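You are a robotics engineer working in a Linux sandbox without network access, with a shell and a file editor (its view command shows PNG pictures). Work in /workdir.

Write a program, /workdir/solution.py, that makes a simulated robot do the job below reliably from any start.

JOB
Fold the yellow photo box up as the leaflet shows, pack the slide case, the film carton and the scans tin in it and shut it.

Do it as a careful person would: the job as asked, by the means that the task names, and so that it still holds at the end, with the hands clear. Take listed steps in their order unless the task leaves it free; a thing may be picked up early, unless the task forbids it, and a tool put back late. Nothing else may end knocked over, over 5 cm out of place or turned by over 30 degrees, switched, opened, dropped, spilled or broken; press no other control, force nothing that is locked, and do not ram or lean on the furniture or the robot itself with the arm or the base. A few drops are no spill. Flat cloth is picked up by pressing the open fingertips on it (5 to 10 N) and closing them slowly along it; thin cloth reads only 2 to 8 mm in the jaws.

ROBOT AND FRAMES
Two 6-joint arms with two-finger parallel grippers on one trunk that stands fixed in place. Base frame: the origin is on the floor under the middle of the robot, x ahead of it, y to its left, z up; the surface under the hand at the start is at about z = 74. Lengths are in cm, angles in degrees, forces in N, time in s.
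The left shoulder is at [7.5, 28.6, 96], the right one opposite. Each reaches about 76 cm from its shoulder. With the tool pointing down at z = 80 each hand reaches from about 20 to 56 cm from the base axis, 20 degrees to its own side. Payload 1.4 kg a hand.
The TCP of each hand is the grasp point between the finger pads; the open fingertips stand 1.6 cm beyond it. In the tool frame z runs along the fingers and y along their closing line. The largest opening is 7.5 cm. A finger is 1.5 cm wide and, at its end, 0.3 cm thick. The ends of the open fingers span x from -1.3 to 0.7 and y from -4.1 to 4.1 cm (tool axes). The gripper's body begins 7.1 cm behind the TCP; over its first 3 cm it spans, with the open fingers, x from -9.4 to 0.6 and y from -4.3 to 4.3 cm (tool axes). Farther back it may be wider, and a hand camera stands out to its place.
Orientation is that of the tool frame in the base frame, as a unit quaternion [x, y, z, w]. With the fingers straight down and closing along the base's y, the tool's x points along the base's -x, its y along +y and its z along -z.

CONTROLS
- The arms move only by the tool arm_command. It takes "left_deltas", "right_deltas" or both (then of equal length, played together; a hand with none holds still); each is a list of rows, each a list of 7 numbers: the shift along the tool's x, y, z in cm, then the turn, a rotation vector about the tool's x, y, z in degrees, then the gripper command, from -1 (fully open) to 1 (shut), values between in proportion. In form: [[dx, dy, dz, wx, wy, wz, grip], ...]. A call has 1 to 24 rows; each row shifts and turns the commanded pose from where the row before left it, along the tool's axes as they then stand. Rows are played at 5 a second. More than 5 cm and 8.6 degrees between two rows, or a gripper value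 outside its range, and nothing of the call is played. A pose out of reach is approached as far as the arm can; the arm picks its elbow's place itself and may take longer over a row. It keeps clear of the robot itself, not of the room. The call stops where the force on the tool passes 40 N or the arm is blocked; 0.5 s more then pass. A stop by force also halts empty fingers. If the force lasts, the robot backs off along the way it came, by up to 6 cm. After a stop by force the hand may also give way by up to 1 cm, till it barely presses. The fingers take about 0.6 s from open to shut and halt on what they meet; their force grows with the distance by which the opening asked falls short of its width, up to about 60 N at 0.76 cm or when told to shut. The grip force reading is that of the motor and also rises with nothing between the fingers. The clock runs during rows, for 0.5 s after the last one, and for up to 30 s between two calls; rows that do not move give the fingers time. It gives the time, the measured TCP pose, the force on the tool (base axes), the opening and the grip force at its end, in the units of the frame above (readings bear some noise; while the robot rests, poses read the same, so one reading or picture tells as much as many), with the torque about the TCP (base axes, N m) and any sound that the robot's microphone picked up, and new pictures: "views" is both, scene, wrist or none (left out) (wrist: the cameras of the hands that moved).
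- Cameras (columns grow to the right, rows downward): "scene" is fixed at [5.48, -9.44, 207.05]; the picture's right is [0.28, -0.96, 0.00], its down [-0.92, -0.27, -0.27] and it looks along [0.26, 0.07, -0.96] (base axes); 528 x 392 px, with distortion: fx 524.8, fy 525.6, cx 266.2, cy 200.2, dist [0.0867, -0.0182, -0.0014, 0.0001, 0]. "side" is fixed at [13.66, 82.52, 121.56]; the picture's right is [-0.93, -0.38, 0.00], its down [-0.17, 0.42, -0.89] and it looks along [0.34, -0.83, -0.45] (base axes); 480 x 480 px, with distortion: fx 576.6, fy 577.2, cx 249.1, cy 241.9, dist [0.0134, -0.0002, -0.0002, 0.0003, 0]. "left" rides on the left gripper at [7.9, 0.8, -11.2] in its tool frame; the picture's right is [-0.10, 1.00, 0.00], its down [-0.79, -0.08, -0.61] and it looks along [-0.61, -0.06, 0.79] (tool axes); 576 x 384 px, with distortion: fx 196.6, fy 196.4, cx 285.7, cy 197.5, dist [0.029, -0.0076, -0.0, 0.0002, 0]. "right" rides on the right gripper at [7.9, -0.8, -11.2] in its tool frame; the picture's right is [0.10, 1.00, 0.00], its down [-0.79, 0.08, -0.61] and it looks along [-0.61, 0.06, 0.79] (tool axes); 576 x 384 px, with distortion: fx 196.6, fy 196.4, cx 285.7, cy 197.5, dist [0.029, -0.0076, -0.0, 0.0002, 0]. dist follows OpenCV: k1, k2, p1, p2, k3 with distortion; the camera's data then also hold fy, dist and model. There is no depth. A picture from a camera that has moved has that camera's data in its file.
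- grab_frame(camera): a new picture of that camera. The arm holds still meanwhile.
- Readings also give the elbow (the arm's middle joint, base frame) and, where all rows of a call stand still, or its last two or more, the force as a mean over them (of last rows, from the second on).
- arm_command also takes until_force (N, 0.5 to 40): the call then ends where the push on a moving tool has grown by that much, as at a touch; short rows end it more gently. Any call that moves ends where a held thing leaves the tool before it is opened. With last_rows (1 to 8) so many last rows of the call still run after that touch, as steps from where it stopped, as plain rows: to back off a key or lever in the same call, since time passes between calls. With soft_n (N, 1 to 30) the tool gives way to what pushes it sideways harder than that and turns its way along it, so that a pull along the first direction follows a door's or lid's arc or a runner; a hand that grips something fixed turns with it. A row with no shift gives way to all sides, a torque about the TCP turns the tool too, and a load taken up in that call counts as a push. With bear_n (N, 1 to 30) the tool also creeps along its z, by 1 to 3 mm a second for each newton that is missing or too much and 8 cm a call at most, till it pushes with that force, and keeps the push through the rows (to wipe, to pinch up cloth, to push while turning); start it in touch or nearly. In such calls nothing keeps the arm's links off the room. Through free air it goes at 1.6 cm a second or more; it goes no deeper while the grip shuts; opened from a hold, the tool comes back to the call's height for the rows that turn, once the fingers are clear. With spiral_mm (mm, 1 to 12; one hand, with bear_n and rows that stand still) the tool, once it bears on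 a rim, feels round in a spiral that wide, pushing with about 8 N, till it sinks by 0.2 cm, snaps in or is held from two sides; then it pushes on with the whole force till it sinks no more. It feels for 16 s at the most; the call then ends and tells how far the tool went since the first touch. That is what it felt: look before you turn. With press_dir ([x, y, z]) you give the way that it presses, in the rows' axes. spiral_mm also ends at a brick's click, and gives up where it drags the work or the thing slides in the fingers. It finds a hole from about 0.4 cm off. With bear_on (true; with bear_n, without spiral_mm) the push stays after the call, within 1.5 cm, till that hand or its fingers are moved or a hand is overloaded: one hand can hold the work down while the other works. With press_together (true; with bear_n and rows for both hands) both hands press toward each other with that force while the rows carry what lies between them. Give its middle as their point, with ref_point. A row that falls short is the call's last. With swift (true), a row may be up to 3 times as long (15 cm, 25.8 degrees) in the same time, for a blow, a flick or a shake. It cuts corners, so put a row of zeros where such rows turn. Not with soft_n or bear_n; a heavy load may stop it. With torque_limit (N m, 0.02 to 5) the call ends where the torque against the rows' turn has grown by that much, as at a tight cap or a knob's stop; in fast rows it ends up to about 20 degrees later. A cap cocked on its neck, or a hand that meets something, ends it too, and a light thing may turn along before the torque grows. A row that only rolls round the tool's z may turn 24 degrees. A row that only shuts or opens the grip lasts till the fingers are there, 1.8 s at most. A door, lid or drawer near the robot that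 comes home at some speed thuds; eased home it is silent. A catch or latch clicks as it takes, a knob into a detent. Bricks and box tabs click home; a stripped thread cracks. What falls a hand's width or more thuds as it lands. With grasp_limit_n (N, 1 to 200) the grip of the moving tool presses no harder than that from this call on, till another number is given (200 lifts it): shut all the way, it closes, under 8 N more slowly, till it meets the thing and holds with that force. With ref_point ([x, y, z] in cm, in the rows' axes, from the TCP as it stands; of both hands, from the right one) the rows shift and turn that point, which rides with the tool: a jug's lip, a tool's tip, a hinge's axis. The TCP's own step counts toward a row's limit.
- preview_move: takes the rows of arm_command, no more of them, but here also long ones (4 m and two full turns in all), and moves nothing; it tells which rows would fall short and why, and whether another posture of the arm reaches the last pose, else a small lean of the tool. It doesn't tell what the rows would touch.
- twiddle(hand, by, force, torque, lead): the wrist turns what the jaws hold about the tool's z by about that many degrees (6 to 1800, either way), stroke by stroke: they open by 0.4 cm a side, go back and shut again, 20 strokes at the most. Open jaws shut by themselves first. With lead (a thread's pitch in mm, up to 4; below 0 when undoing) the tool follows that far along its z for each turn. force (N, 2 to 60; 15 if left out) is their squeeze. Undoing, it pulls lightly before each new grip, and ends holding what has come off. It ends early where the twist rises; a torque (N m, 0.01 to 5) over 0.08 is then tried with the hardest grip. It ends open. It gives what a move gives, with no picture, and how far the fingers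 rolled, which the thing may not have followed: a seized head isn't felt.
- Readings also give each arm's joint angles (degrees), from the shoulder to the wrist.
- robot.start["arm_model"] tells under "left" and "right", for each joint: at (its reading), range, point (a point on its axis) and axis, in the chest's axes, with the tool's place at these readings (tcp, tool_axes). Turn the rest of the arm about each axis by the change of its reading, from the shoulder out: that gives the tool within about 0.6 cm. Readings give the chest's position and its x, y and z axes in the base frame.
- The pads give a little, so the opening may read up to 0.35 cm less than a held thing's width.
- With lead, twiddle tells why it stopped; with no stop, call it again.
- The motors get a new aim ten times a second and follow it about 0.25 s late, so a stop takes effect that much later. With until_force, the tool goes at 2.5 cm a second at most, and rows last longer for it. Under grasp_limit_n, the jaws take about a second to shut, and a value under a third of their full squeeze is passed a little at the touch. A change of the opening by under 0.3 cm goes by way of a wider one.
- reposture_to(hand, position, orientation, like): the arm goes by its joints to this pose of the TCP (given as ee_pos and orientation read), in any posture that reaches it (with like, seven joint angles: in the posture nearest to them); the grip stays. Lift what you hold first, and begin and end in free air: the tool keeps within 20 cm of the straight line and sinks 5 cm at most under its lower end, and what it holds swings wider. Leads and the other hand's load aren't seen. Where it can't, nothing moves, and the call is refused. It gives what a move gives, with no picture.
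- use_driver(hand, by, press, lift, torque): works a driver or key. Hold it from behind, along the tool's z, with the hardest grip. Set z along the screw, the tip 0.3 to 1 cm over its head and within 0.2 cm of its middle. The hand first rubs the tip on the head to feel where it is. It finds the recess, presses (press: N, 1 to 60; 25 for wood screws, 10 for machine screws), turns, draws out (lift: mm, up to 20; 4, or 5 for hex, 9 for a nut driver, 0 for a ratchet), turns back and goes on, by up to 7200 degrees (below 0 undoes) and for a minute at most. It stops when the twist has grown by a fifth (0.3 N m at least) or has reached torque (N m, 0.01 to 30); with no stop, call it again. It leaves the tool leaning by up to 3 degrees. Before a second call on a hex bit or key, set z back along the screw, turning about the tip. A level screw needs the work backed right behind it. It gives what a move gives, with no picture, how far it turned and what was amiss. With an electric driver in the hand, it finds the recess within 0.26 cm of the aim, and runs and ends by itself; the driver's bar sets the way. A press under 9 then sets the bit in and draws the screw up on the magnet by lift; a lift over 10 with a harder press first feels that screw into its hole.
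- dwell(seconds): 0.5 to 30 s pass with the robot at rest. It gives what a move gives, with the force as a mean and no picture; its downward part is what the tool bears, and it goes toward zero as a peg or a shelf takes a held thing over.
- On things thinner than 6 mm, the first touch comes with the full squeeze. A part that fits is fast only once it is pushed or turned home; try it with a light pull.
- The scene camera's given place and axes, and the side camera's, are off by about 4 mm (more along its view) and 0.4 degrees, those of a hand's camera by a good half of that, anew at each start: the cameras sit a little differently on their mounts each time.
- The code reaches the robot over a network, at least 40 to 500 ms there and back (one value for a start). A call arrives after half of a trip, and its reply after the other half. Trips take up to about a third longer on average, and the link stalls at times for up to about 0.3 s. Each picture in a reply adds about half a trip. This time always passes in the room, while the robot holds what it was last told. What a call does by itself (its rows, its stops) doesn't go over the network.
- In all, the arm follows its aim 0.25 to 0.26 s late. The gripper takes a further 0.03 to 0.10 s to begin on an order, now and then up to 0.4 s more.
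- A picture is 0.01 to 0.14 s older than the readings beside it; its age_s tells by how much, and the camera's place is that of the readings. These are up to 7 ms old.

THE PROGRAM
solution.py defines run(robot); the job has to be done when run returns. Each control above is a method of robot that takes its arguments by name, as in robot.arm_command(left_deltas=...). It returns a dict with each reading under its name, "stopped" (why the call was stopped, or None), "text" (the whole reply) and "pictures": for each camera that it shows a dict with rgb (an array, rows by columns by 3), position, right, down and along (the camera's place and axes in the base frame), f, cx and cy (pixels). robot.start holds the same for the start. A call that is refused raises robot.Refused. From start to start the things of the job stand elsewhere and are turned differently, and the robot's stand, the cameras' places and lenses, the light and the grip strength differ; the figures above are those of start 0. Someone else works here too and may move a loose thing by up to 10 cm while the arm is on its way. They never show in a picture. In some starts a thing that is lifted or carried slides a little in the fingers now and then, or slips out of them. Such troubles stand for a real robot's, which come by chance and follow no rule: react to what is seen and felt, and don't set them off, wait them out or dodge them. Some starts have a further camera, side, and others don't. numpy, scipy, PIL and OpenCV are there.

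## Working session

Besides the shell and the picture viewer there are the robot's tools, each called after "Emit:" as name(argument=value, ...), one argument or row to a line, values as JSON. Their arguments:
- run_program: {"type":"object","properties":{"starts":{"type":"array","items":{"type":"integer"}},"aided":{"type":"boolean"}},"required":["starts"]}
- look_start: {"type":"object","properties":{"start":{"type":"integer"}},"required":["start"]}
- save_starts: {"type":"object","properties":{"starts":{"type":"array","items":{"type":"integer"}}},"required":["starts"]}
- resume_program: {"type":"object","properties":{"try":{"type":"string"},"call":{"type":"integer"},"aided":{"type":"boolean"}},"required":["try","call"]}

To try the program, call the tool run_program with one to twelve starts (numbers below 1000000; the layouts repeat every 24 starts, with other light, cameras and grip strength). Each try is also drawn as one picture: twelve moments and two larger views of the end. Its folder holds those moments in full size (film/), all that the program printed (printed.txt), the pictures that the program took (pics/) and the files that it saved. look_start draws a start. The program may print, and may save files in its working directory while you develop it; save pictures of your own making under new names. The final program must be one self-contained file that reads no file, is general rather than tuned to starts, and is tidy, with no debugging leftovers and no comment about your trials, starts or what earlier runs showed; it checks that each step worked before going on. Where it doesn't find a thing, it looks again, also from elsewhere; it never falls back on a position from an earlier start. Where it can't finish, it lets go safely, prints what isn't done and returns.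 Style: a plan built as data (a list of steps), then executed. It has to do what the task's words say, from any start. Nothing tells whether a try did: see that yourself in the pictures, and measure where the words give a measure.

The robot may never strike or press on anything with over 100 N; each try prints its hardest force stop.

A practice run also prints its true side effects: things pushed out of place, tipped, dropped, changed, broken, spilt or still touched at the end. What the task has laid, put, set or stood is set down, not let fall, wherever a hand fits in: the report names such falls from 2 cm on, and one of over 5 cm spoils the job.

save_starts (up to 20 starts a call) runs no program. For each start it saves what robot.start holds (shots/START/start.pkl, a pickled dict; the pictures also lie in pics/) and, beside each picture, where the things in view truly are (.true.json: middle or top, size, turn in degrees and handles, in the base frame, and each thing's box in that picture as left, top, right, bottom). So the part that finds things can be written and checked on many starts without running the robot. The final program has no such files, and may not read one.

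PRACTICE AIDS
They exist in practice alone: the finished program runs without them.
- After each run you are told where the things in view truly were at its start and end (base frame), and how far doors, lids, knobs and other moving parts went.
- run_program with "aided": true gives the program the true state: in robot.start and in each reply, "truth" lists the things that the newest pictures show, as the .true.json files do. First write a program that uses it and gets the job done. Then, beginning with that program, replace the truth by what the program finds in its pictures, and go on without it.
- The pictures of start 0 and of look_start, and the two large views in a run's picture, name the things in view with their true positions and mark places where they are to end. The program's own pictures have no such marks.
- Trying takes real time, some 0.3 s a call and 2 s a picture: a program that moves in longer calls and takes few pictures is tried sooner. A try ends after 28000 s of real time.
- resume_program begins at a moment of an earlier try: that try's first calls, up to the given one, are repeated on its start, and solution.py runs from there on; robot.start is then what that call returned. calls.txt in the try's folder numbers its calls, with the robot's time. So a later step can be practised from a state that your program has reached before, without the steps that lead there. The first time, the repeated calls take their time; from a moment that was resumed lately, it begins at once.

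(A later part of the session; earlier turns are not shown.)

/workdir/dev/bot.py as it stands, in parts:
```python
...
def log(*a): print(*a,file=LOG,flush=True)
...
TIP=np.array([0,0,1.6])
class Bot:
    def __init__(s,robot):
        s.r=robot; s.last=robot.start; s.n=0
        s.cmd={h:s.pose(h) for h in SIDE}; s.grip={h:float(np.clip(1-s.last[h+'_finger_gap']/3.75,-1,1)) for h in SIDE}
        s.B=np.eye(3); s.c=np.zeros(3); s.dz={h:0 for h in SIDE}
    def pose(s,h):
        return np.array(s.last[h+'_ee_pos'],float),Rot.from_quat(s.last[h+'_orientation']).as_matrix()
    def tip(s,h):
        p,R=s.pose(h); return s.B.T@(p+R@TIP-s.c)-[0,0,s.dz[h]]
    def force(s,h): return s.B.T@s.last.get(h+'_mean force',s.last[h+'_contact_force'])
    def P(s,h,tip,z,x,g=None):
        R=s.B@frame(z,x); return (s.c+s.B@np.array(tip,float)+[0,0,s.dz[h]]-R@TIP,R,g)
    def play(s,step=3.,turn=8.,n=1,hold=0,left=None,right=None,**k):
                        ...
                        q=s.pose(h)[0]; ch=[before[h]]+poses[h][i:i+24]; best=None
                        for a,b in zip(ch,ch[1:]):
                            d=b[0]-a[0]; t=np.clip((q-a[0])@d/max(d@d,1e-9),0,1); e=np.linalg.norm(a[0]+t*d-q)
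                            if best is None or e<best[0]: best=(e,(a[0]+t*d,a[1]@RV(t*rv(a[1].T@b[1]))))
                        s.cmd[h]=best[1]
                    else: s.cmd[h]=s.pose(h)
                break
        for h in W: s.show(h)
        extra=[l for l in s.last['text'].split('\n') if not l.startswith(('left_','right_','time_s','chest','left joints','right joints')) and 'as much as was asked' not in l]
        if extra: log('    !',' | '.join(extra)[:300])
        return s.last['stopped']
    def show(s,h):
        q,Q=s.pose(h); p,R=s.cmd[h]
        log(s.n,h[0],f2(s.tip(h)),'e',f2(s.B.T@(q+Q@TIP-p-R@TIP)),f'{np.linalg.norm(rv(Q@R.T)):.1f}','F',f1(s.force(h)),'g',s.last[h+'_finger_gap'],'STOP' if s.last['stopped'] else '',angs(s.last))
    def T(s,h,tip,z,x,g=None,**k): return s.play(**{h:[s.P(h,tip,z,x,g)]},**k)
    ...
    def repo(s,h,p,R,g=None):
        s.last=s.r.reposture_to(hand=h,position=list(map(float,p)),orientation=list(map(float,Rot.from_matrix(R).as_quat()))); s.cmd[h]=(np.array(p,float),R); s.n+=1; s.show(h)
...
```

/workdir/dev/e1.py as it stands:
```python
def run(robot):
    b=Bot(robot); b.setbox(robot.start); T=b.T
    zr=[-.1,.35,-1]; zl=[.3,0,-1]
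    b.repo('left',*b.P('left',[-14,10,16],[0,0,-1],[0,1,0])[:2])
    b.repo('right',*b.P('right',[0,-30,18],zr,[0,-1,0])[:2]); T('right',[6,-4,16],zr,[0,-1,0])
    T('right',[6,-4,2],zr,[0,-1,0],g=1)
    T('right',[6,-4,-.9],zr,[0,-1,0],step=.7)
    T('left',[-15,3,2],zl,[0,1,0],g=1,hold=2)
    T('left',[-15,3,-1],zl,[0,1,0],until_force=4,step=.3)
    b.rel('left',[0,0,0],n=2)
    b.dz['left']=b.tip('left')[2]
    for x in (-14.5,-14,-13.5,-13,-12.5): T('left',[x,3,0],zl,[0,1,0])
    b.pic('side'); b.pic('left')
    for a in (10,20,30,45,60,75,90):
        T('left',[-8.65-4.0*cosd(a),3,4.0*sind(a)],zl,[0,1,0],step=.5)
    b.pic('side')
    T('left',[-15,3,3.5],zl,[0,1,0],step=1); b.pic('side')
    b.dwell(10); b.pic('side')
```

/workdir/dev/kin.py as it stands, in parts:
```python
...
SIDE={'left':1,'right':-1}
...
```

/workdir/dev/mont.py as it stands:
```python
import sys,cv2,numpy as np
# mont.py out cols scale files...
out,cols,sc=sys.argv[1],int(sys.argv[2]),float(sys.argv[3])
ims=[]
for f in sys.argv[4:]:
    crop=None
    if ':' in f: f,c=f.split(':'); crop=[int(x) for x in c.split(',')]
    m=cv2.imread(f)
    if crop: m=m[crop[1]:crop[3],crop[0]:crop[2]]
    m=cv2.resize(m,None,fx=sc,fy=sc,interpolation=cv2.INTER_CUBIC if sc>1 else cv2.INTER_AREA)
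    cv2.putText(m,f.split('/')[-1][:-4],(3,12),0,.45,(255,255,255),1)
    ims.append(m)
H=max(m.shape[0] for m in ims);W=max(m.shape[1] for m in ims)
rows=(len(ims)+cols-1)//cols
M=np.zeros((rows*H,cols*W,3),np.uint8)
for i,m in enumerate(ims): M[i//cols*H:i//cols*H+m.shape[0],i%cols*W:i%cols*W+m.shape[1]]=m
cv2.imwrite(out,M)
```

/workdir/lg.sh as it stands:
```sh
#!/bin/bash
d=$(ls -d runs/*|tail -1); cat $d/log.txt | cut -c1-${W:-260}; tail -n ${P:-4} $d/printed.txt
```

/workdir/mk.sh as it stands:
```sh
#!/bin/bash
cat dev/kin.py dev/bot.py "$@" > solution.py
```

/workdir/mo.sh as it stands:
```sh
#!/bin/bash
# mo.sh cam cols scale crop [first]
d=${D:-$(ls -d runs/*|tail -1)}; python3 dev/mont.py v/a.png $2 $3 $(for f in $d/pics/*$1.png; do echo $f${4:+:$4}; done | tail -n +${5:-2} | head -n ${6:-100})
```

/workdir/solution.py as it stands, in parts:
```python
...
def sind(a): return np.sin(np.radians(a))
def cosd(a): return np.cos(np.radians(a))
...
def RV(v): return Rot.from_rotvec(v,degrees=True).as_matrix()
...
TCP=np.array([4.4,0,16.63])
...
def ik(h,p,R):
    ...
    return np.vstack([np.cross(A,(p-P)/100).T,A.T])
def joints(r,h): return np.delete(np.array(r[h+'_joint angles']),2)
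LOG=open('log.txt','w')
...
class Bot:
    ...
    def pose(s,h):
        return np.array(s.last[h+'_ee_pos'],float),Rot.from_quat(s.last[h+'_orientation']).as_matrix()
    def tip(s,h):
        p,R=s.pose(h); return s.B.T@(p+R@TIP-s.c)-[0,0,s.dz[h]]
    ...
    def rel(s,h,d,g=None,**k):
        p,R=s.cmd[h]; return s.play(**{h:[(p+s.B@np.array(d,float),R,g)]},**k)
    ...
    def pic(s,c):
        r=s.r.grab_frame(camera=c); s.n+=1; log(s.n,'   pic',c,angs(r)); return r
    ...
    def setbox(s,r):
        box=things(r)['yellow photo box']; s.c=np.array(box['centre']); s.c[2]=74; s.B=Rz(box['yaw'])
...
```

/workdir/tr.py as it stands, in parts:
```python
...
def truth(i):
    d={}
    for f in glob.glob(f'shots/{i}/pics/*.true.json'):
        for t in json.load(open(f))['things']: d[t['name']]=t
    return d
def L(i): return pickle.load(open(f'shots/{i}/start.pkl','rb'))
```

Emit:
run_program(
  starts=[9],
  aided=true,
)

```text
start 9: the program crashed; ended at 2 s after 2 calls; force stops 0; side effects: none; picture: runs/007_start9/film.png
truly, at the start (base frame, cm): yellow photo box middle [42.8, 5.9, 74.1], turned -11.0 degrees; slide case middle [33.7, -19.0, 75.1], turned -135.0 degrees; yellow photo box inside top [42.8, 6.1, 74.3], turned -11.0 degrees; film carton middle [52.1, -31.5, 75.9], turned 178.0 degrees; scans tin middle [42.9, -29.9, 74.9], turned 93.0 degrees; yellow photo box left front ear middle [29.6, -1.9, 74.1], turned to -0.0 degrees (shut 90.0, open 0.0); yellow photo box left side middle [31.7, 8.2, 74.1], turned to -0.0 degrees (shut 90.0, open 0.0); yellow photo box front wall middle [40.7, -4.2, 74.1], turned to -0.0 degrees (shut 90.0, open 0.0); yellow photo box wall top middle [40.1, -7.1, 74.1], turned to -0.0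 degrees (shut 90.0, open 0.0); yellow photo box left back ear middle [33.7, 18.2, 74.1], turned to 0.0 degrees (shut 90.0, open 0.0); yellow photo box inner wall middle [39.5, -10.0, 74.1], turned to -0.0 degrees (shut 90.0, open 0.0); yellow photo box back wall middle [44.8, 16.1, 74.1], turned to -0.0 degrees (shut 90.0, open 0.0); yellow photo box right front ear middle [51.8, -6.4, 74.1], turned to -0.0 degrees (shut 90.0, open 0.0); yellow photo box right side middle [53.9, 3.7, 74.1], turned to -0.0 degrees (shut 90.0, open 0.0); yellow photo box left lid wing middle [36.8, 28.0, 74.1], turned to 0.0 degrees (shut 90.0, open 0.0); yellow photo box lid middle [46.8, 25.7, 74.1], turned to 0.0 degrees (shut 90.0, open 0.0)
truly, at the end (base frame, cm): yellow photo box middle [42.8, 5.9, 74.1], turned -11.0 degrees; slide case middle [33.7, -19.0, 75.1], turned -135.0 degrees; yellow photo box inside top [42.8, 6.1, 74.3], turned -11.0 degrees; film carton middle [52.1, -31.5, 75.9], turned 178.0 degrees; scans tin middle [42.9, -29.9, 74.9], turned 93.0 degrees; yellow photo box left back ear middle [33.7, 18.2, 74.1], turned to 0.0 degrees (shut 90.0, open 0.0); yellow photo box left side middle [31.7, 8.2, 74.1], turned to -0.0 degrees (shut 90.0, open 0.0); yellow photo box left lid wing middle [36.8, 28.0, 74.1], turned to 0.0 degrees (shut 90.0, open 0.0); yellow photo box back wall middle [44.8, 16.1, 74.1], turned to -0.0 degrees (shut 90.0, open 0.0); yellow photo box lid middle [46.8, 25.7, 74.1], turned to 0.0 degrees (shut 90.0, open 0.0); yellow photo box left front ear middle [29.6, -1.9, 74.1], turned to -0.0 degrees (shut 90.0, open 0.0); yellow photo box lid flap middle [48.6, 34.8, 74.1], turned to 0.0 degrees (shut 90.0, open 0.0); yellow photo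 box front wall middle [40.7, -4.2, 74.1], turned to -0.0 degrees (shut 90.0, open 0.0); yellow photo box right back ear middle [55.9, 13.7, 74.1], turned to 0.0 degrees (shut 90.0, open 0.0); yellow photo box right lid wing middle [56.8, 24.0, 74.1], turned to 0.0 degrees (shut 90.0, open 0.0); yellow photo box right side middle [53.9, 3.7, 74.1], turned to -0.0 degrees (shut 90.0, open 0.0)
truly, parts that move: yellow photo box left front ear turns from 90 (shut) to 0 (open) degrees: -0 at the start, -0 to -0 on the way, -0 at the end; yellow photo box left side turns from 90 (shut) to 0 (open) degrees: -0 at the start, -0 to -0 on the way, -0 at the end; yellow photo box front wall turns from 90 (shut) to 0 (open) degrees: -0 at the start, -0 to -0 on the way, -0 at the end; yellow photo box wall top turns from 90 (shut) to 0 (open) degrees: -0 at the start, -0 to -0 on the way, -0 at the end; yellow photo box left back ear turns from 90 (shut) to 0 (open) degrees: 0 at the start, 0 to 0 on the way, 0 at the end; yellow photo box inner wall turns from 90 (shut) to 0 (open) degrees: -0 at the start, -0 to -0 on the way, -0 at the end; yellow photo box back wall turns from 90 (shut) to 0 (open) degrees: -0 at the start, -0 to -0 on the way, -0 at the end; yellow photo box right front ear turns from 90 (shut) to 0 (open) degrees: -0 at the start, -0 to -0 on the way, -0 at the end
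Traceback (most recent call last):
  File "solution.py", line 123, in run
    b.repo('right',*b.P('right',[6,-4,16],zr,[0,-1,0])[:2])
    ~~~~~~^^^^^^^^^^^^^^^^^^^^^^^^^^^^^^^^^^^^^^^^^^^^^^^^^
  File "solution.py", line 113, in repo
    s.last=s.r.reposture_to(hand=h,position=list(map(float,p)),orientation=list(map(float,Rot.from_matrix(R).as_quat()))); s.cmd[h]=(np.array(p,float),R); s.n+=1; s.show(h)
           ~~~~~~~~~~~~~~~~^^^^^^^^^^^^^^^^^^^^^^^^^^^^^^^^^^^^^^^^^^^^^^^^^^^^^^^^^^^^^^^^^^^^^^^^^^^^^^^^^^^^^^^^^^^^^^
Refused: it found no way there; nothing moved
```

```bash
cd /workdir; ./lg.sh; ./mo.sh side 4 1.3 130,130,480,400
```

```text
1 l [-14.45 10.26 16.09] e [-0.45 0.26 0.09] 3.1 F [2.1 -1.6 1.0] g 7.49   B42.8,5.9,74.1,-11
           ~~~~~~~~~~~~^^
Refused: it found no way there; nothing movedTraceback (most recent call last):
  File "/workdir/dev/mont.py", line 13, in <module>
    H=max(m.shape[0] for m in ims);W=max(m.shape[1] for m in ims)
ValueError: max() iterable argument is empty
```

```bash
cd /workdir; python3 - <<'E'
s=open('dev/e1.py').read()
s=s.replace("b.repo('right',*b.P('right',[6,-4,16],zr,[0,-1,0])[:2])","b.repo('right',*b.P('right',[0,-30,18],zr,[0,-1,0])[:2]); T('right',[6,-4,16],zr,[0,-1,0])")
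open('dev/e1.py','w').write(s)
E
./mk.sh dev/e1.py
```

```text
(no output)
```

Emit:
run_program(
  starts=[9],
  aided=true,
)

```text
start 9: the program crashed; ended at 3 s after 2 calls; force stops 0; side effects: none; picture: runs/008_start9/film.png
truly, at the start (base frame, cm): yellow photo box middle [42.8, 5.9, 74.1], turned -11.0 degrees; slide case middle [33.7, -19.0, 75.1], turned -135.0 degrees; yellow photo box inside top [42.8, 6.1, 74.3], turned -11.0 degrees; film carton middle [52.1, -31.5, 75.9], turned 178.0 degrees; scans tin middle [42.9, -29.9, 74.9], turned 93.0 degrees; yellow photo box left front ear middle [29.6, -1.9, 74.1], turned to -0.0 degrees (shut 90.0, open 0.0); yellow photo box left side middle [31.7, 8.2, 74.1], turned to -0.0 degrees (shut 90.0, open 0.0); yellow photo box front wall middle [40.7, -4.2, 74.1], turned to -0.0 degrees (shut 90.0, open 0.0); yellow photo box wall top middle [40.1, -7.1, 74.1], turned to -0.0 degrees (shut 90.0, open 0.0); yellow photo box left back ear middle [33.7, 18.2, 74.1], turned to 0.0 degrees (shut 90.0, open 0.0); yellow photo box inner wall middle [39.5, -10.0, 74.1], turned to -0.0 degrees (shut 90.0, open 0.0); yellow photo box back wall middle [44.8, 16.1, 74.1], turned to -0.0 degrees (shut 90.0, open 0.0); yellow photo box right front ear middle [51.8, -6.4, 74.1], turned to -0.0 degrees (shut 90.0, open 0.0); yellow photo box right side middle [53.9, 3.7, 74.1], turned to -0.0 degrees (shut 90.0, open 0.0); yellow photo box left lid wing middle [36.8, 28.0, 74.1], turned to 0.0 degrees (shut 90.0, open 0.0); yellow photo box lid middle [46.8, 25.7, 74.1], turned to 0.0 degrees (shut 90.0, open 0.0)
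truly, at the end (base frame, cm): yellow photo box middle [42.8, 5.9, 74.1], turned -11.0 degrees; slide case middle [33.7, -19.0, 75.1], turned -135.0 degrees; yellow photo box inside top [42.8, 6.1, 74.3], turned -11.0 degrees; film carton middle [52.1, -31.5, 75.9], turned 178.0 degrees; scans tin middle [42.9, -29.9, 74.9], turned 93.0 degrees; yellow photo box left back ear middle [33.7, 18.2, 74.1], turned to 0.0 degrees (shut 90.0, open 0.0); yellow photo box left side middle [31.7, 8.2, 74.1], turned to -0.0 degrees (shut 90.0, open 0.0); yellow photo box left lid wing middle [36.8, 28.0, 74.1], turned to 0.0 degrees (shut 90.0, open 0.0); yellow photo box back wall middle [44.8, 16.1, 74.1], turned to -0.0 degrees (shut 90.0, open 0.0); yellow photo box lid middle [46.8, 25.7, 74.1], turned to 0.0 degrees (shut 90.0, open 0.0); yellow photo box inner wall middle [39.5, -10.0, 74.1], turned to -0.0 degrees (shut 90.0, open 0.0); yellow photo box wall top middle [40.1, -7.1, 74.1], turned to -0.0 degrees (shut 90.0, open 0.0); yellow photo box left front ear middle [29.6, -1.9, 74.1], turned to -0.0 degrees (shut 90.0, open 0.0); yellow photo box front wall middle [40.7, -4.2, 74.1], turned to -0.0 degrees (shut 90.0, open 0.0); yellow photo box lid flap middle [48.6, 34.8, 74.1], turned to 0.0 degrees (shut 90.0, open 0.0); yellow photo box right back ear middle [55.9, 13.7, 74.1], turned to 0.0 degrees (shut 90.0, open 0.0)
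truly, parts that move: yellow photo box left front ear turns from 90 (shut) to 0 (open) degrees: -0 at the start, -0 to -0 on the way, -0 at the end; yellow photo box left side turns from 90 (shut) to 0 (open) degrees: -0 at the start, -0 to -0 on the way, -0 at the end; yellow photo box front wall turns from 90 (shut) to 0 (open) degrees: -0 at the start, -0 to -0 on the way, -0 at the end; yellow photo box wall top turns from 90 (shut) to 0 (open) degrees: -0 at the start, -0 to -0 on the way, -0 at the end; yellow photo box left back ear turns from 90 (shut) to 0 (open) degrees: 0 at the start, 0 to 0 on the way, 0 at the end; yellow photo box inner wall turns from 90 (shut) to 0 (open) degrees: -0 at the start, -0 to -0 on the way, -0 at the end; yellow photo box back wall turns from 90 (shut) to 0 (open) degrees: -0 at the start, -0 to -0 on the way, -0 at the end; yellow photo box right front ear turns from 90 (shut) to 0 (open) degrees: -0 at the start, -0 to -0 on the way, -0 at the end
Traceback (most recent call last):
  File "solution.py", line 123, in run
    b.repo('right',*b.P('right',[0,-30,18],zr,[0,-1,0])[:2]); T('right',[6,-4,16],zr,[0,-1,0])
                                                              ~^^^^^^^^^^^^^^^^^^^^^^^^^^^^^^^
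  File "solution.py", line 109, in T
    def T(s,h,tip,z,x,g=None,**k): return s.play(**{h:[s.P(h,tip,z,x,g)]},**k)
                                          ~~~~~~^^^^^^^^^^^^^^^^^^^^^^^^^^^^^^
  File "solution.py", line 83, in play
    if mg<1: log('IK',h,q.round(),mg); raise RuntimeError('reach')
                                       ^^^^^^^^^^^^^^^^^^^^^^^^^^^
RuntimeError: reach
```

```bash
cd /workdir; ./lg.sh; ./mo.sh side 4 1.3 130,130,480,400
```

```text
1 l [-14.47 10.25 16.06] e [-0.47 0.25 0.06] 3.3 F [2.2 -1.8 0.9] g 7.49   B42.8,5.9,74.1,-11
2 r [-0.17 -30.34 18.14] e [-0.17 -0.34 0.14] 1.5 F [-0.7 0.7 1.1] g 7.49   B42.8,5.9,74.1,-11
IK right [ 33.  68.  14.  89.  73. -43.] -15.925842178797303
  File "solution.py", line 83, in play
    if mg<1: log('IK',h,q.round(),mg); raise RuntimeError('reach')
                                       ^^^^^^^^^^^^^^^^^^^^^^^^^^^
RuntimeError: reachTraceback (most recent call last):
  File "/workdir/dev/mont.py", line 13, in <module>
    H=max(m.shape[0] for m in ims);W=max(m.shape[1] for m in ims)
ValueError: max() iterable argument is empty
```

```bash
cd /workdir; cat > dry.py <<'E'
# kinematic dry run of solution.py: dry.py START
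import sys,os,runpy,copy
sys.path.insert(0,'dev'); from kin import *; from tr import *
i=int(sys.argv[1]); st=L(i); st['truth']=list(truth(i).values())
class Mock:
    Refused=RuntimeError
    def __init__(s): s.start=st; s.s={k:v for k,v in st.items()}; s.s['text']=''
    def out(s): return dict(s.s)
    def arm_command(s,left_deltas=None,right_deltas=None,**k):
        for h,rows in (('left',left_deltas),('right',right_deltas)):
            if not rows: continue
            assert len(rows)<=24
            p=np.array(s.s[h+'_ee_pos']);R=Rot.from_quat(s.s[h+'_orientation']).as_matrix()
            for r in rows:
                assert np.linalg.norm(r[:3])<=5 and np.linalg.norm(r[3:6])<=8.6 and abs(r[6])<=1,r
                p=p+R@r[:3];R=R@RV(r[3:6])
            s.reposture_to(h,p,Rot.from_matrix(R).as_quat())
        return s.out()
    def reposture_to(s,hand,position,orientation):
        q,m=ik(hand,np.array(position),Rot.from_quat(orientation).as_matrix()); assert m>0,(q,m)
        s.s[hand+'_ee_pos']=list(position); s.s[hand+'_orientation']=list(orientation); s.s[hand+'_joint angles']=list(np.insert(q,2,0)); return s.out()
    def grab_frame(s,camera): return s.out()
    def dwell(s,seconds): return s.out()
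src=os.path.abspath('solution.py'); os.makedirs('/tmp/dry',exist_ok=True); os.chdir('/tmp/dry')
try: runpy.run_path(src)['run'](Mock()); print('dry ok')
except Exception as e:
    import traceback; print(open('log.txt').read()[-300:]); print(''.join(traceback.format_exc().splitlines(True)[-12:]))
E
cat > dev/e1.py <<'E'
def run(robot):
    b=Bot(robot); b.setbox(robot.start); T=b.T
    zr=[.1,.35,-1]; zl=[.3,0,-1]
    b.repo('left',*b.P('left',[-14,10,16],[0,0,-1],[0,1,0])[:2])
    b.repo('right',*b.P('right',[0,-20,12],zr,[0,-1,0])[:2])
    T('right',[6,-4,2],zr,[0,-1,0],g=1)
    T('right',[6,-4,-.9],zr,[0,-1,0],step=.7)
    T('left',[-15,3,2],zl,[0,1,0],g=1,hold=2)
    T('left',[-15,3,-1],zl,[0,1,0],until_force=4,step=.3)
    b.rel('left',[0,0,0],n=2)
    b.dz['left']=b.tip('left')[2]
    for x in (-14.5,-14,-13.5,-13,-12.5): T('left',[x,3,0],zl,[0,1,0])
    b.pic('side'); b.pic('left')
    for a in (10,20,30,45,60,75,90):
        T('left',[-8.65-4.0*cosd(a),3,4.0*sind(a)],zl,[0,1,0],step=.5)
    b.pic('side')
    T('left',[-15,3,3.5],zl,[0,1,0],step=1); b.pic('side')
    b.dwell(10); b.pic('side')
E
./mk.sh dev/e1.py; python3 dry.py 9
```

```text
dry ok
```

Emit:
run_program(
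  starts=[9],
  aided=true,
)

```text
start 9: the program ran to its end; ended at 39 s after 26 calls; force stops 0; side effects: lab box is still touched; picture: runs/009_start9/film.png
truly, at the start (base frame, cm): yellow photo box middle [42.8, 5.9, 74.1], turned -11.0 degrees; slide case middle [33.7, -19.0, 75.1], turned -135.0 degrees; yellow photo box inside top [42.8, 6.1, 74.3], turned -11.0 degrees; film carton middle [52.1, -31.5, 75.9], turned 178.0 degrees; scans tin middle [42.9, -29.9, 74.9], turned 93.0 degrees; yellow photo box left front ear middle [29.6, -1.9, 74.1], turned to -0.0 degrees (shut 90.0, open 0.0); yellow photo box left side middle [31.7, 8.2, 74.1], turned to -0.0 degrees (shut 90.0, open 0.0); yellow photo box front wall middle [40.7, -4.2, 74.1], turned to -0.0 degrees (shut 90.0, open 0.0); yellow photo box wall top middle [40.1, -7.1, 74.1], turned to -0.0 degrees (shut 90.0, open 0.0); yellow photo box left back ear middle [33.7, 18.2, 74.1], turned to 0.0 degrees (shut 90.0, open 0.0); yellow photo box inner wall middle [39.5, -10.0, 74.1], turned to -0.0 degrees (shut 90.0, open 0.0); yellow photo box back wall middle [44.8, 16.1, 74.1], turned to -0.0 degrees (shut 90.0, open 0.0); yellow photo box right front ear middle [51.8, -6.4, 74.1], turned to -0.0 degrees (shut 90.0, open 0.0); yellow photo box right side middle [53.9, 3.7, 74.1], turned to -0.0 degrees (shut 90.0, open 0.0); yellow photo box left lid wing middle [36.8, 28.0, 74.1], turned to 0.0 degrees (shut 90.0, open 0.0); yellow photo box lid middle [46.8, 25.7, 74.1], turned to 0.0 degrees (shut 90.0, open 0.0)
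truly, at the end (base frame, cm): yellow photo box middle [43.4, 6.0, 74.1], turned -12.0 degrees; slide case middle [33.7, -19.0, 75.1], turned -135.0 degrees; yellow photo box inside top [43.4, 6.1, 74.3], turned -12.0 degrees; film carton middle [52.1, -31.5, 75.9], turned 178.0 degrees; scans tin middle [42.9, -29.9, 74.9], turned 93.0 degrees; yellow photo box left side middle [32.3, 8.3, 74.1], turned to -0.0 degrees (shut 90.0, open 0.0); yellow photo box front wall middle [41.3, -4.1, 74.2], turned to 0.0 degrees (shut 90.0, open 0.0); yellow photo box right side middle [54.5, 3.7, 74.2], turned to 0.0 degrees (shut 90.0, open 0.0); yellow photo box right front ear middle [52.4, -6.4, 74.2], turned to 0.0 degrees (shut 90.0, open 0.0); yellow photo box left back ear middle [34.5, 18.3, 74.2], turned to 0.1 degrees (shut 90.0, open 0.0); yellow photo box wall top middle [40.7, -7.1, 74.2], turned to -0.0 degrees (shut 90.0, open 0.0); yellow photo box inner wall middle [40.1, -9.9, 74.2], turned to -0.0 degrees (shut 90.0, open 0.0); yellow photo box left front ear middle [30.2, -1.7, 74.2], turned to 0.1 degrees (shut 90.0, open 0.0); yellow photo box back wall middle [45.5, 16.1, 74.1], turned to 0.0 degrees (shut 90.0, open 0.0); yellow photo box right back ear middle [56.6, 13.7, 74.2], turned to 0.0 degrees (shut 90.0, open 0.0); yellow photo box left lid wing middle [37.6, 28.1, 74.2], turned to -0.0 degrees (shut 90.0, open 0.0)
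truly, parts that move: yellow photo box left front ear turns from 90 (shut) to 0 (open) degrees: -0 at the start, -0 to 0.1 on the way, 0.1 at the end; yellow photo box left side turns from 90 (shut) to 0 (open) degrees: -0 at the start, -0.1 to -0 on the way, -0 at the end; yellow photo box front wall turns from 90 (shut) to 0 (open) degrees: -0 at the start, -0 to -0 on the way, 0 at the end; yellow photo box wall top turns from 90 (shut) to 0 (open) degrees: -0 at the start, -0 to -0 on the way, -0 at the end; yellow photo box left back ear turns from 90 (shut) to 0 (open) degrees: 0 at the start, 0 to 0.1 on the way, 0.1 at the end; yellow photo box inner wall turns from 90 (shut) to 0 (open) degrees: -0 at the start, -0 to -0 on the way, -0 at the end; yellow photo box back wall turns from 90 (shut) to 0 (open) degrees: -0 at the start, -0 to -0 on the way, 0 at the end; yellow photo box right front ear turns from 90 (shut) to 0 (open) degrees: -0 at the start, -0 to -0 on the way, 0 at the end
```

```bash
cd /workdir; ./lg.sh; ./mo.sh side 4 1.3 130,130,480,400
```

```text
1 l [-14.45 10.26 16.09] e [-0.45 0.26 0.09] 3.1 F [2.1 -1.6 1.0] g 7.49   B42.8,5.9,74.1,-11
2 r [-0.33 -20.43 12.05] e [-0.33 -0.43 0.05] 1.4 F [0.1 -0.7 1.7] g 7.49   B42.8,5.9,74.1,-11
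3 r [6.08 -3.78 2.32] e [0.08 0.22 0.32] 1.4 F [-3.5 -2.8 0.9] g 0.0   B42.8,5.9,74.1,-11
4 r [5.80 -4.18 -0.01] e [-0.20 -0.18 0.89] 0.6 F [-1.3 -1.5 16.0] g 0.0   B42.8,5.9,74.1,-11
5 l [-15.40 3.07 1.98] e [-0.40 0.07 -0.02] 0.7 F [0.1 0.3 1.2] g 0.0   B42.8,5.9,74.1,-11
6 l [-15.28 3.05 0.26] e [-0.28 0.05 -0.00] 0.7 F [-0.6 -0.9 2.6] g 0.0 STOP  B42.8,5.9,74.1,-11
7 l [-15.28 3.05 0.26] e [-0.28 0.05 -0.00] 0.7 F [-1.2 -1.4 1.7] g 0.0   B42.8,5.9,74.1,-11
8 l [-14.82 2.96 0.09] e [-0.32 -0.04 0.09] 0.3 F [-1.6 0.6 1.1] g 0.0   B42.8,5.9,74.1,-11
9 l [-14.37 2.98 0.18] e [-0.37 -0.02 0.18] 0.2 F [-2.5 1.0 2.6] g 0.0   B42.8,5.9,74.1,-11
10 l [-14.26 3.10 0.11] e [-0.76 0.10 0.11] 1.3 F [-6.4 -1.2 12.1] g 0.0   B42.8,6.0,74.2,-11
11 l [-14.00 3.23 0.12] e [-1.00 0.23 0.12] 2.0 F [-6.9 -1.6 11.7] g 0.0   B43.1,6.0,74.2,-12
12 l [-13.67 3.31 0.12] e [-1.17 0.31 0.12] 2.1 F [-6.5 -1.0 11.5] g 0.0   B43.4,6.0,74.2,-12
13    pic side  B43.4,6.0,74.2,-12
14    pic left  B43.4,6.0,74.2,-12
15 l [-13.34 3.16 0.45] e [-0.75 0.16 -0.24] 1.3 F [0.5 -0.1 -1.7] g 0.0   B43.4,6.0,74.1,-12
16 l [-12.86 2.97 1.20] e [-0.45 -0.03 -0.17] 0.8 F [0.9 -0.0 -1.7] g 0.0   B43.4,6.0,74.1,-12
17 l [-12.50 2.93 1.70] e [-0.39 -0.07 -0.30] 0.6 F [-0.2 -0.4 -1.7] g 0.0   B43.4,6.0,74.1,-12
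18 l [-11.86 2.85 2.51] e [-0.38 -0.15 -0.32] 0.5 F [-0.4 0.1 -1.5] g 0.0   B43.4,6.0,74.1,-12
19 l [-10.91 2.96 3.28] e [-0.26 -0.04 -0.18] 0.4 F [-0.5 -0.3 -2.1] g 0.0   B43.4,6.0,74.1,-12
20 l [-9.91 3.02 3.86] e [-0.22 0.02 -0.00] 0.2 F [-2.1 1.1 0.2] g 0.0   B43.4,6.0,74.1,-12
21 l [-8.84 2.92 4.06] e [-0.19 -0.08 0.06] 0.1 F [-1.7 0.5 0.5] g 0.0   B43.4,6.0,74.1,-12
22    pic side  B43.4,6.0,74.1,-12
23 l [-15.52 3.04 3.20] e [-0.52 0.04 -0.30] 2.1 F [1.6 -1.1 -0.5] g 0.0   B43.4,6.0,74.1,-12
24    pic side  B43.4,6.0,74.1,-12
25    dwell 10  B43.4,6.0,74.1,-12
26    pic side  B43.4,6.0,74.1,-12
```

```bash
cd /workdir; python3 - <<'E'
s=open('dev/bot.py').read()
s=s.replace("s.dz={h:0 for h in SIDE}","s.dz={h:0 for h in SIDE}; s.ref={h:TIP for h in SIDE}")
s=s.replace("s.B.T@(p+R@TIP-s.c)","s.B.T@(p+R@s.ref[h]-s.c)").replace("s.dz[h]]-R@TIP,R,g)","s.dz[h]]-R@s.ref[h],R,g)").replace("q+Q@TIP-p-R@TIP","q+Q@s.ref[h]-p-R@s.ref[h]")
open('dev/bot.py','w').write(s)
E
cat > dev/e2.py <<'E'
def run(robot):
    b=Bot(robot); b.setbox(robot.start); T=b.T
    zr=[.1,.35,-1]
    b.repo('left',*b.P('left',[-14,10,16],[0,0,-1],[0,1,0])[:2])
    b.repo('right',*b.P('right',[0,-20,12],zr,[0,-1,0])[:2])
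    T('right',[6,-4,2],zr,[0,-1,0],g=1)
    T('right',[6,-4,-1.3],zr,[0,-1,0],step=.7)
    for name,th,g,x,ref in (('pad15',15,-1,[0,1,0],[0,-3.75,1.6]),('pad35',35,-1,[0,1,0],[0,-3.75,1.6]),('shut40',40,1,[0,1,0],[0,0,1.6])):
        log('==',name); b.setbox(b.pic('scene')); zl=[sind(th),0,-cosd(th)]; b.ref['left']=np.array(ref); b.dz['left']=0
        T('left',[-14.8,2,3],zl,x,g=g,hold=2)
        T('left',[-14.8,2,-1],zl,x,until_force=4,step=.3)
        b.dz['left']=b.tip('left')[2]
        for xx in (-13.8,-13.0): T('left',[xx,2,0],zl,x,step=.3)
        b.pic('left')
        for z in (.3,.6,1.2): T('left',[-12.9+z*.2,2,z],zl,x,step=.2)
        b.pic('left')
        T('left',[-17,2,2],zl,x)
E
./mk.sh dev/e2.py; python3 dry.py 9
```

```text
dry ok
```

Emit:
run_program(
  starts=[9],
  aided=true,
)

```text
start 9: the program ran to its end; ended at 48 s after 37 calls; force stops 2, the hardest at 43 N; side effects: none; picture: runs/010_start9/film.png
truly, at the start (base frame, cm): yellow photo box middle [42.8, 5.9, 74.1], turned -11.0 degrees; slide case middle [33.7, -19.0, 75.1], turned -135.0 degrees; yellow photo box inside top [42.8, 6.1, 74.3], turned -11.0 degrees; film carton middle [52.1, -31.5, 75.9], turned 178.0 degrees; scans tin middle [42.9, -29.9, 74.9], turned 93.0 degrees; yellow photo box left front ear middle [29.6, -1.9, 74.1], turned to -0.0 degrees (shut 90.0, open 0.0); yellow photo box left side middle [31.7, 8.2, 74.1], turned to -0.0 degrees (shut 90.0, open 0.0); yellow photo box front wall middle [40.7, -4.2, 74.1], turned to -0.0 degrees (shut 90.0, open 0.0); yellow photo box wall top middle [40.1, -7.1, 74.1], turned to -0.0 degrees (shut 90.0, open 0.0); yellow photo box left back ear middle [33.7, 18.2, 74.1], turned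 to 0.0 degrees (shut 90.0, open 0.0); yellow photo box inner wall middle [39.5, -10.0, 74.1], turned to -0.0 degrees (shut 90.0, open 0.0); yellow photo box back wall middle [44.8, 16.1, 74.1], turned to -0.0 degrees (shut 90.0, open 0.0); yellow photo box right front ear middle [51.8, -6.4, 74.1], turned to -0.0 degrees (shut 90.0, open 0.0); yellow photo box right side middle [53.9, 3.7, 74.1], turned to -0.0 degrees (shut 90.0, open 0.0); yellow photo box left lid wing middle [36.8, 28.0, 74.1], turned to 0.0 degrees (shut 90.0, open 0.0); yellow photo box lid middle [46.8, 25.7, 74.1], turned to 0.0 degrees (shut 90.0, open 0.0)
truly, at the end (base frame, cm): yellow photo box middle [43.5, 6.0, 74.1], turned -14.0 degrees; slide case middle [33.7, -19.0, 75.1], turned -135.0 degrees; yellow photo box inside top [43.6, 6.2, 74.3], turned -14.0 degrees; film carton middle [52.1, -31.5, 75.9], turned 178.0 degrees; scans tin middle [42.9, -29.9, 74.9], turned 93.0 degrees; yellow photo box front wall middle [41.1, -4.0, 74.2], turned to 0.0 degrees (shut 90.0, open 0.0); yellow photo box right side middle [54.5, 3.3, 74.2], turned to 0.0 degrees (shut 90.0, open 0.0); yellow photo box left side middle [32.5, 8.7, 74.2], turned to 0.1 degrees (shut 90.0, open 0.0); yellow photo box right front ear middle [52.0, -6.6, 74.2], turned to 0.0 degrees (shut 90.0, open 0.0); yellow photo box wall top middle [40.3, -6.9, 74.2], turned to -0.0 degrees (shut 90.0, open 0.0); yellow photo box left back ear middle [35.0, 18.7, 74.2], turned to 0.0 degrees (shut 90.0, open 0.0); yellow photo box inner wall middle [39.6, -9.7, 74.2], turned to -0.0 degrees (shut 90.0, open 0.0); yellow photo box left front ear middle [30.1, -1.2, 74.2], turned to 0.0 degrees (shut 90.0, open 0.0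); yellow photo box back wall middle [46.0, 16.1, 74.2], turned to 0.0 degrees (shut 90.0, open 0.0); yellow photo box right back ear middle [56.9, 13.3, 74.2], turned to 0.0 degrees (shut 90.0, open 0.0); yellow photo box left lid wing middle [38.5, 28.3, 74.2], turned to 0.0 degrees (shut 90.0, open 0.0)
truly, parts that move: yellow photo box left front ear turns from 90 (shut) to 0 (open) degrees: -0 at the start, -0 to -0 on the way, 0 at the end; yellow photo box left side turns from 90 (shut) to 0 (open) degrees: -0 at the start, -0 to 0.4 on the way, 0.1 at the end; yellow photo box front wall turns from 90 (shut) to 0 (open) degrees: -0 at the start, -0 to -0 on the way, 0 at the end; yellow photo box wall top turns from 90 (shut) to 0 (open) degrees: -0 at the start, -0 to -0 on the way, -0 at the end; yellow photo box left back ear turns from 90 (shut) to 0 (open) degrees: 0 at the start, 0 to 0 on the way, 0 at the end; yellow photo box inner wall turns from 90 (shut) to 0 (open) degrees: -0 at the start, -0 to -0 on the way, -0 at the end; yellow photo box back wall turns from 90 (shut) to 0 (open) degrees: -0 at the start, -0 to -0 on the way, 0 at the end; yellow photo box right front ear turns from 90 (shut) to 0 (open) degrees: -0 at the start, -0 to -0 on the way, 0 at the end
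```

```bash
cd /workdir; ./lg.sh; ./mo.sh left 4 2 170,80,400,260
```

```text
1 l [-14.47 10.25 16.06] e [-0.47 0.25 0.06] 3.3 F [2.2 -1.8 0.9] g 7.49   B42.8,5.9,74.1,-11
2 r [-0.34 -20.46 12.02] e [-0.34 -0.46 0.02] 1.2 F [-0.4 0.6 1.5] g 7.49   B42.8,5.9,74.1,-11
3 r [6.08 -3.76 2.35] e [0.08 0.24 0.35] 1.3 F [-3.4 -3.3 -0.3] g 0.0   B42.8,5.9,74.1,-11
4 r [5.75 -4.21 -0.11] e [-0.25 -0.21 1.19] 0.5 F [-3.8 -3.7 20.4] g 0.0   B42.8,5.9,74.1,-11
== pad15
5    pic scene  B42.8,5.9,74.1,-11
6 l [-15.08 1.86 3.09] e [-0.28 -0.14 0.09] 0.7 F [-0.3 0.2 0.9] g 7.49   B42.8,5.9,74.1,-11
7 l [-14.98 1.97 0.21] e [-0.18 -0.03 0.04] 0.6 F [-1.7 -0.3 3.6] g 7.49 STOP  B42.8,6.0,74.1,-11
8 l [-14.19 1.99 0.01] e [-0.39 -0.01 0.01] 0.7 F [-3.8 0.7 0.6] g 7.49   B42.8,6.0,74.1,-12
9 l [-13.85 2.22 -0.02] e [-0.85 0.22 -0.02] 1.7 F [-5.5 0.6 4.6] g 7.49   B43.1,6.0,74.1,-13
10    pic left  B43.1,6.0,74.2,-13
11 l [-13.53 2.28 0.15] e [-0.69 0.28 -0.15] 1.4 F [-1.8 0.2 -1.1] g 7.49   B43.3,6.0,74.1,-13
12 l [-13.21 2.23 0.38] e [-0.43 0.23 -0.22] 0.9 F [-0.0 0.1 -1.9] g 7.49   B43.5,6.0,74.1,-14
13 l [-12.76 1.93 1.04] e [-0.10 -0.07 -0.16] 0.4 F [-0.1 -0.9 -2.2] g 7.49   B43.5,6.0,74.1,-14
14    pic left  B43.5,6.0,74.1,-14
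15 l [-17.14 2.11 1.87] e [-0.14 0.11 -0.13] 1.4 F [2.2 -1.1 -1.2] g 7.49   B43.5,6.0,74.1,-14
== pad35
16    pic scene  B43.5,6.0,74.1,-14
17 l [-15.05 2.02 2.81] e [-0.25 0.02 -0.19] 0.9 F [1.4 -0.8 -1.4] g 7.49   B43.5,6.0,74.1,-14
18 l [-14.99 2.13 0.43] e [-0.19 0.13 0.01] 0.6 F [-4.7 -0.5 5.7] g 7.49 STOP  B43.5,6.0,74.1,-14
19 l [-14.91 2.31 -0.13] e [-1.11 0.31 -0.13] 2.3 F [-19.3 -6.1 30.7] g 7.49   B43.5,6.0,74.2,-14
20 l [-15.00 2.16 -0.05] e [0.00 0.00 -0.00] 0.0 F [-4.7 -3.3 11.6] g 7.49 STOP  B43.5,6.0,74.1,-14
    ! stops so far: 1, the hardest at 43 N | stopped in row 3 (left hand): the force on the tool passed its limit at 43 N (the readings are from after the stop); the commanded pose is now the measured one
21    pic left  B43.5,6.0,74.1,-14
22 l [-14.96 2.21 -0.07] e [-0.00 -0.00 0.00] 0.0 F [-5.2 -3.6 11.9] g 7.49 STOP  B43.5,6.1,74.1,-14
    ! stops so far: 2, the hardest at 43 N | stopped in row 10 (left hand): the force on the tool passed its limit at 42 N (the readings are from after the stop); the commanded pose is now the measured one
23 l [-14.85 2.30 -0.10] e [-2.07 0.30 -0.70] 4.6 F [-16.8 -3.8 23.6] g 7.49   B43.5,6.1,74.1,-14
    ! stops so far: 2, the hardest at 43 N
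24 l [-12.98 2.11 0.83] e [-0.32 0.11 -0.37] 1.0 F [-1.0 -0.2 -1.7] g 7.49   B43.5,6.0,74.1,-14
    ! stops so far: 2, the hardest at 43 N
25    pic left  B43.5,6.0,74.1,-14
26 l [-16.72 1.74 1.66] e [0.28 -0.26 -0.34] 0.9 F [1.7 -0.6 -1.4] g 7.49   B43.5,6.0,74.1,-14
    ! stops so far: 2, the hardest at 43 N
== shut40
27    pic scene  B43.5,6.0,74.1,-14
28 l [-14.77 1.81 2.65] e [0.03 -0.19 -0.35] 0.6 F [-0.1 0.4 1.2] g 0.0   B43.5,6.0,74.1,-14
    ! stops so far: 2, the hardest at 43 N
29 l [-14.88 2.05 1.27] e [-0.08 0.05 2.27] 0.3 F [-0.3 -1.4 2.3] g 0.0   B43.5,6.0,74.1,-14
    ! left hand out of reach, approached as far as the arm can: row 8 (row 8: the arm would meet the robot's body; short by 0.3 cm and 0.0 degrees) | stops so far: 2, the hardest at 43 N
30 l [-13.54 2.06 2.41] e [0.26 0.06 2.41] 1.2 F [-0.5 -0.6 -1.8] g 0.0   B43.5,6.0,74.1,-14
    ! stops so far: 2, the hardest at 43 N
31 l [-12.88 2.08 2.48] e [0.12 0.08 2.48] 1.3 F [-1.3 0.8 0.9] g 0.0   B43.5,6.0,74.1,-14
    ! stops so far: 2, the hardest at 43 N
32    pic left  B43.5,6.0,74.1,-14
33 l [-12.77 2.07 2.64] e [0.07 0.07 2.34] 1.2 F [0.3 -0.2 -2.4] g 0.0   B43.5,6.0,74.1,-14
    ! stops so far: 2, the hardest at 43 N
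34 l [-12.67 2.11 2.93] e [0.11 0.11 2.33] 1.2 F [0.0 -0.6 -2.5] g 0.0   B43.5,6.0,74.1,-14
    ! stops so far: 2, the hardest at 43 N
35 l [-12.58 2.18 3.48] e [0.08 0.18 2.28] 1.2 F [-1.1 0.1 -2.9] g 0.0   B43.5,6.0,74.1,-14
    ! stops so far: 2, the hardest at 43 N
36    pic left  B43.5,6.0,74.1,-14
37 l [-16.43 1.58 4.27] e [0.57 -0.42 2.27] 1.0 F [0.9 -1.1 -2.2] g 0.0   B43.5,6.0,74.1,-14
    ! left hand out of reach, approached as far as the arm can: row 2 (row 2: the arm would meet the robot's body; short by 0.6 cm and 0.0 degrees) | stops so far: 2, the hardest at 43 N
```

View /workdir/v/a.png

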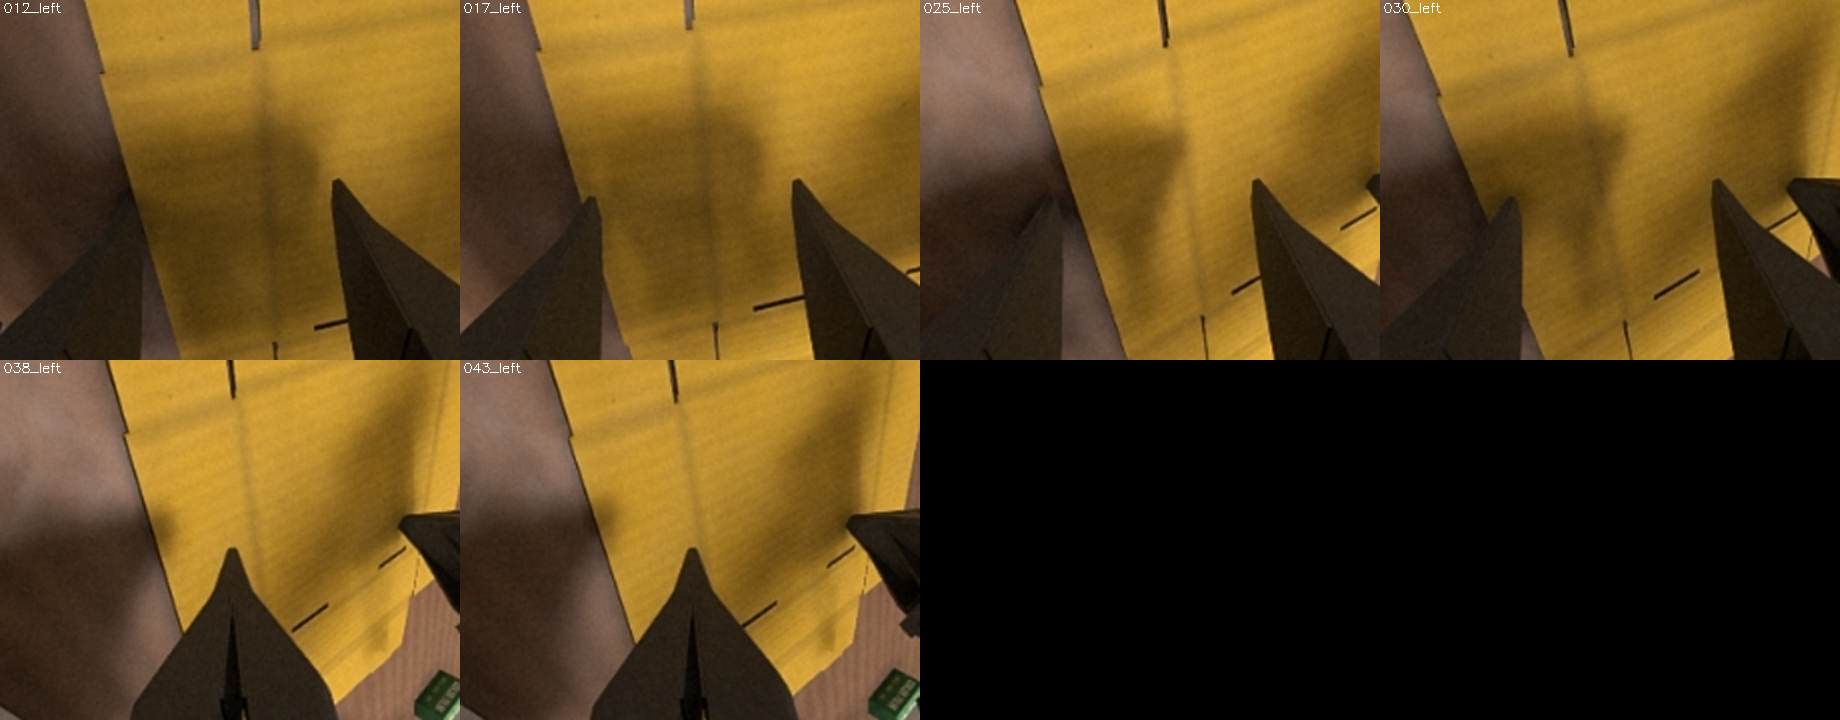

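```bash
cd /workdir; sed -i "s/'left joints','right joints'))/'left joints','right joints','stops so far'))/" dev/bot.py; cat > dev/e3.py <<'E'
def run(robot):
    b=Bot(robot); b.setbox(robot.start); T=b.T
    zr=[.1,.45,-1]; xr=[0,-1,0]
    b.repo('left',*b.P('left',[-14,10,16],[0,0,-1],[0,1,0])[:2])
    b.repo('right',*b.P('right',[0,-20,12],zr,xr)[:2])
    zr=[0,.45,-1]
    T('right',[2,0,2],zr,xr,g=1)
    T('right',[2,0,-1.6],zr,xr,step=.7)
    for name,th,g,x,ref in (('pad3',3,-1,[0,1,0],[0,-3.75,1.6]),('pad15',15,-1,[0,1,0],[0,-3.75,1.6]),('pad28',28,-1,[0,1,0],[0,-3.75,1.6])):
        log('==',name); b.setbox(b.pic('scene')); zl=[sind(th),0,-cosd(th)]; b.ref['left']=np.array(ref); b.dz['left']=0
        T('left',[-14.3,0,3],zl,x,g=g,hold=2)
        T('left',[-14.3,0,-1],zl,x,until_force=4,step=.3)
        b.dz['left']=b.tip('left')[2]
        T('left',[-12.7,0,0.1],zl,x,step=.3)
        b.pic('left')
        T('left',[-12.3,0,1.5],zl,x,step=1.5)
        b.pic('left')
        T('left',[-17,0,2],zl,x)
    log('== slide'); b.rel('right',[0,0,1.0]); b.rel('right',[-6,0,0],step=1); b.setbox(b.pic('scene')); b.rel('right',[0,0,-1.0])
    th=22; zl=[sind(th),0,-cosd(th)]
    T('left',[-15.5,0,1],zl,x); T('left',[-15.2,0,-1.5],zl,x); T('left',[-13.1,0,-1.5],zl,x,step=.5); b.pic('side')
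    for xx,z in ((-12.9,-.5),(-12.7,.5),(-12.3,1.5),(-11.5,2.5)): T('left',[xx,0,z],zl,x,step=.5)
    b.pic('side'); b.pic('left')
    T('left',[-17,0,2.5],zl,x); b.dwell(5); b.pic('side')
E
./mk.sh dev/e3.py; python3 dry.py 4
```

```text
dry ok
```

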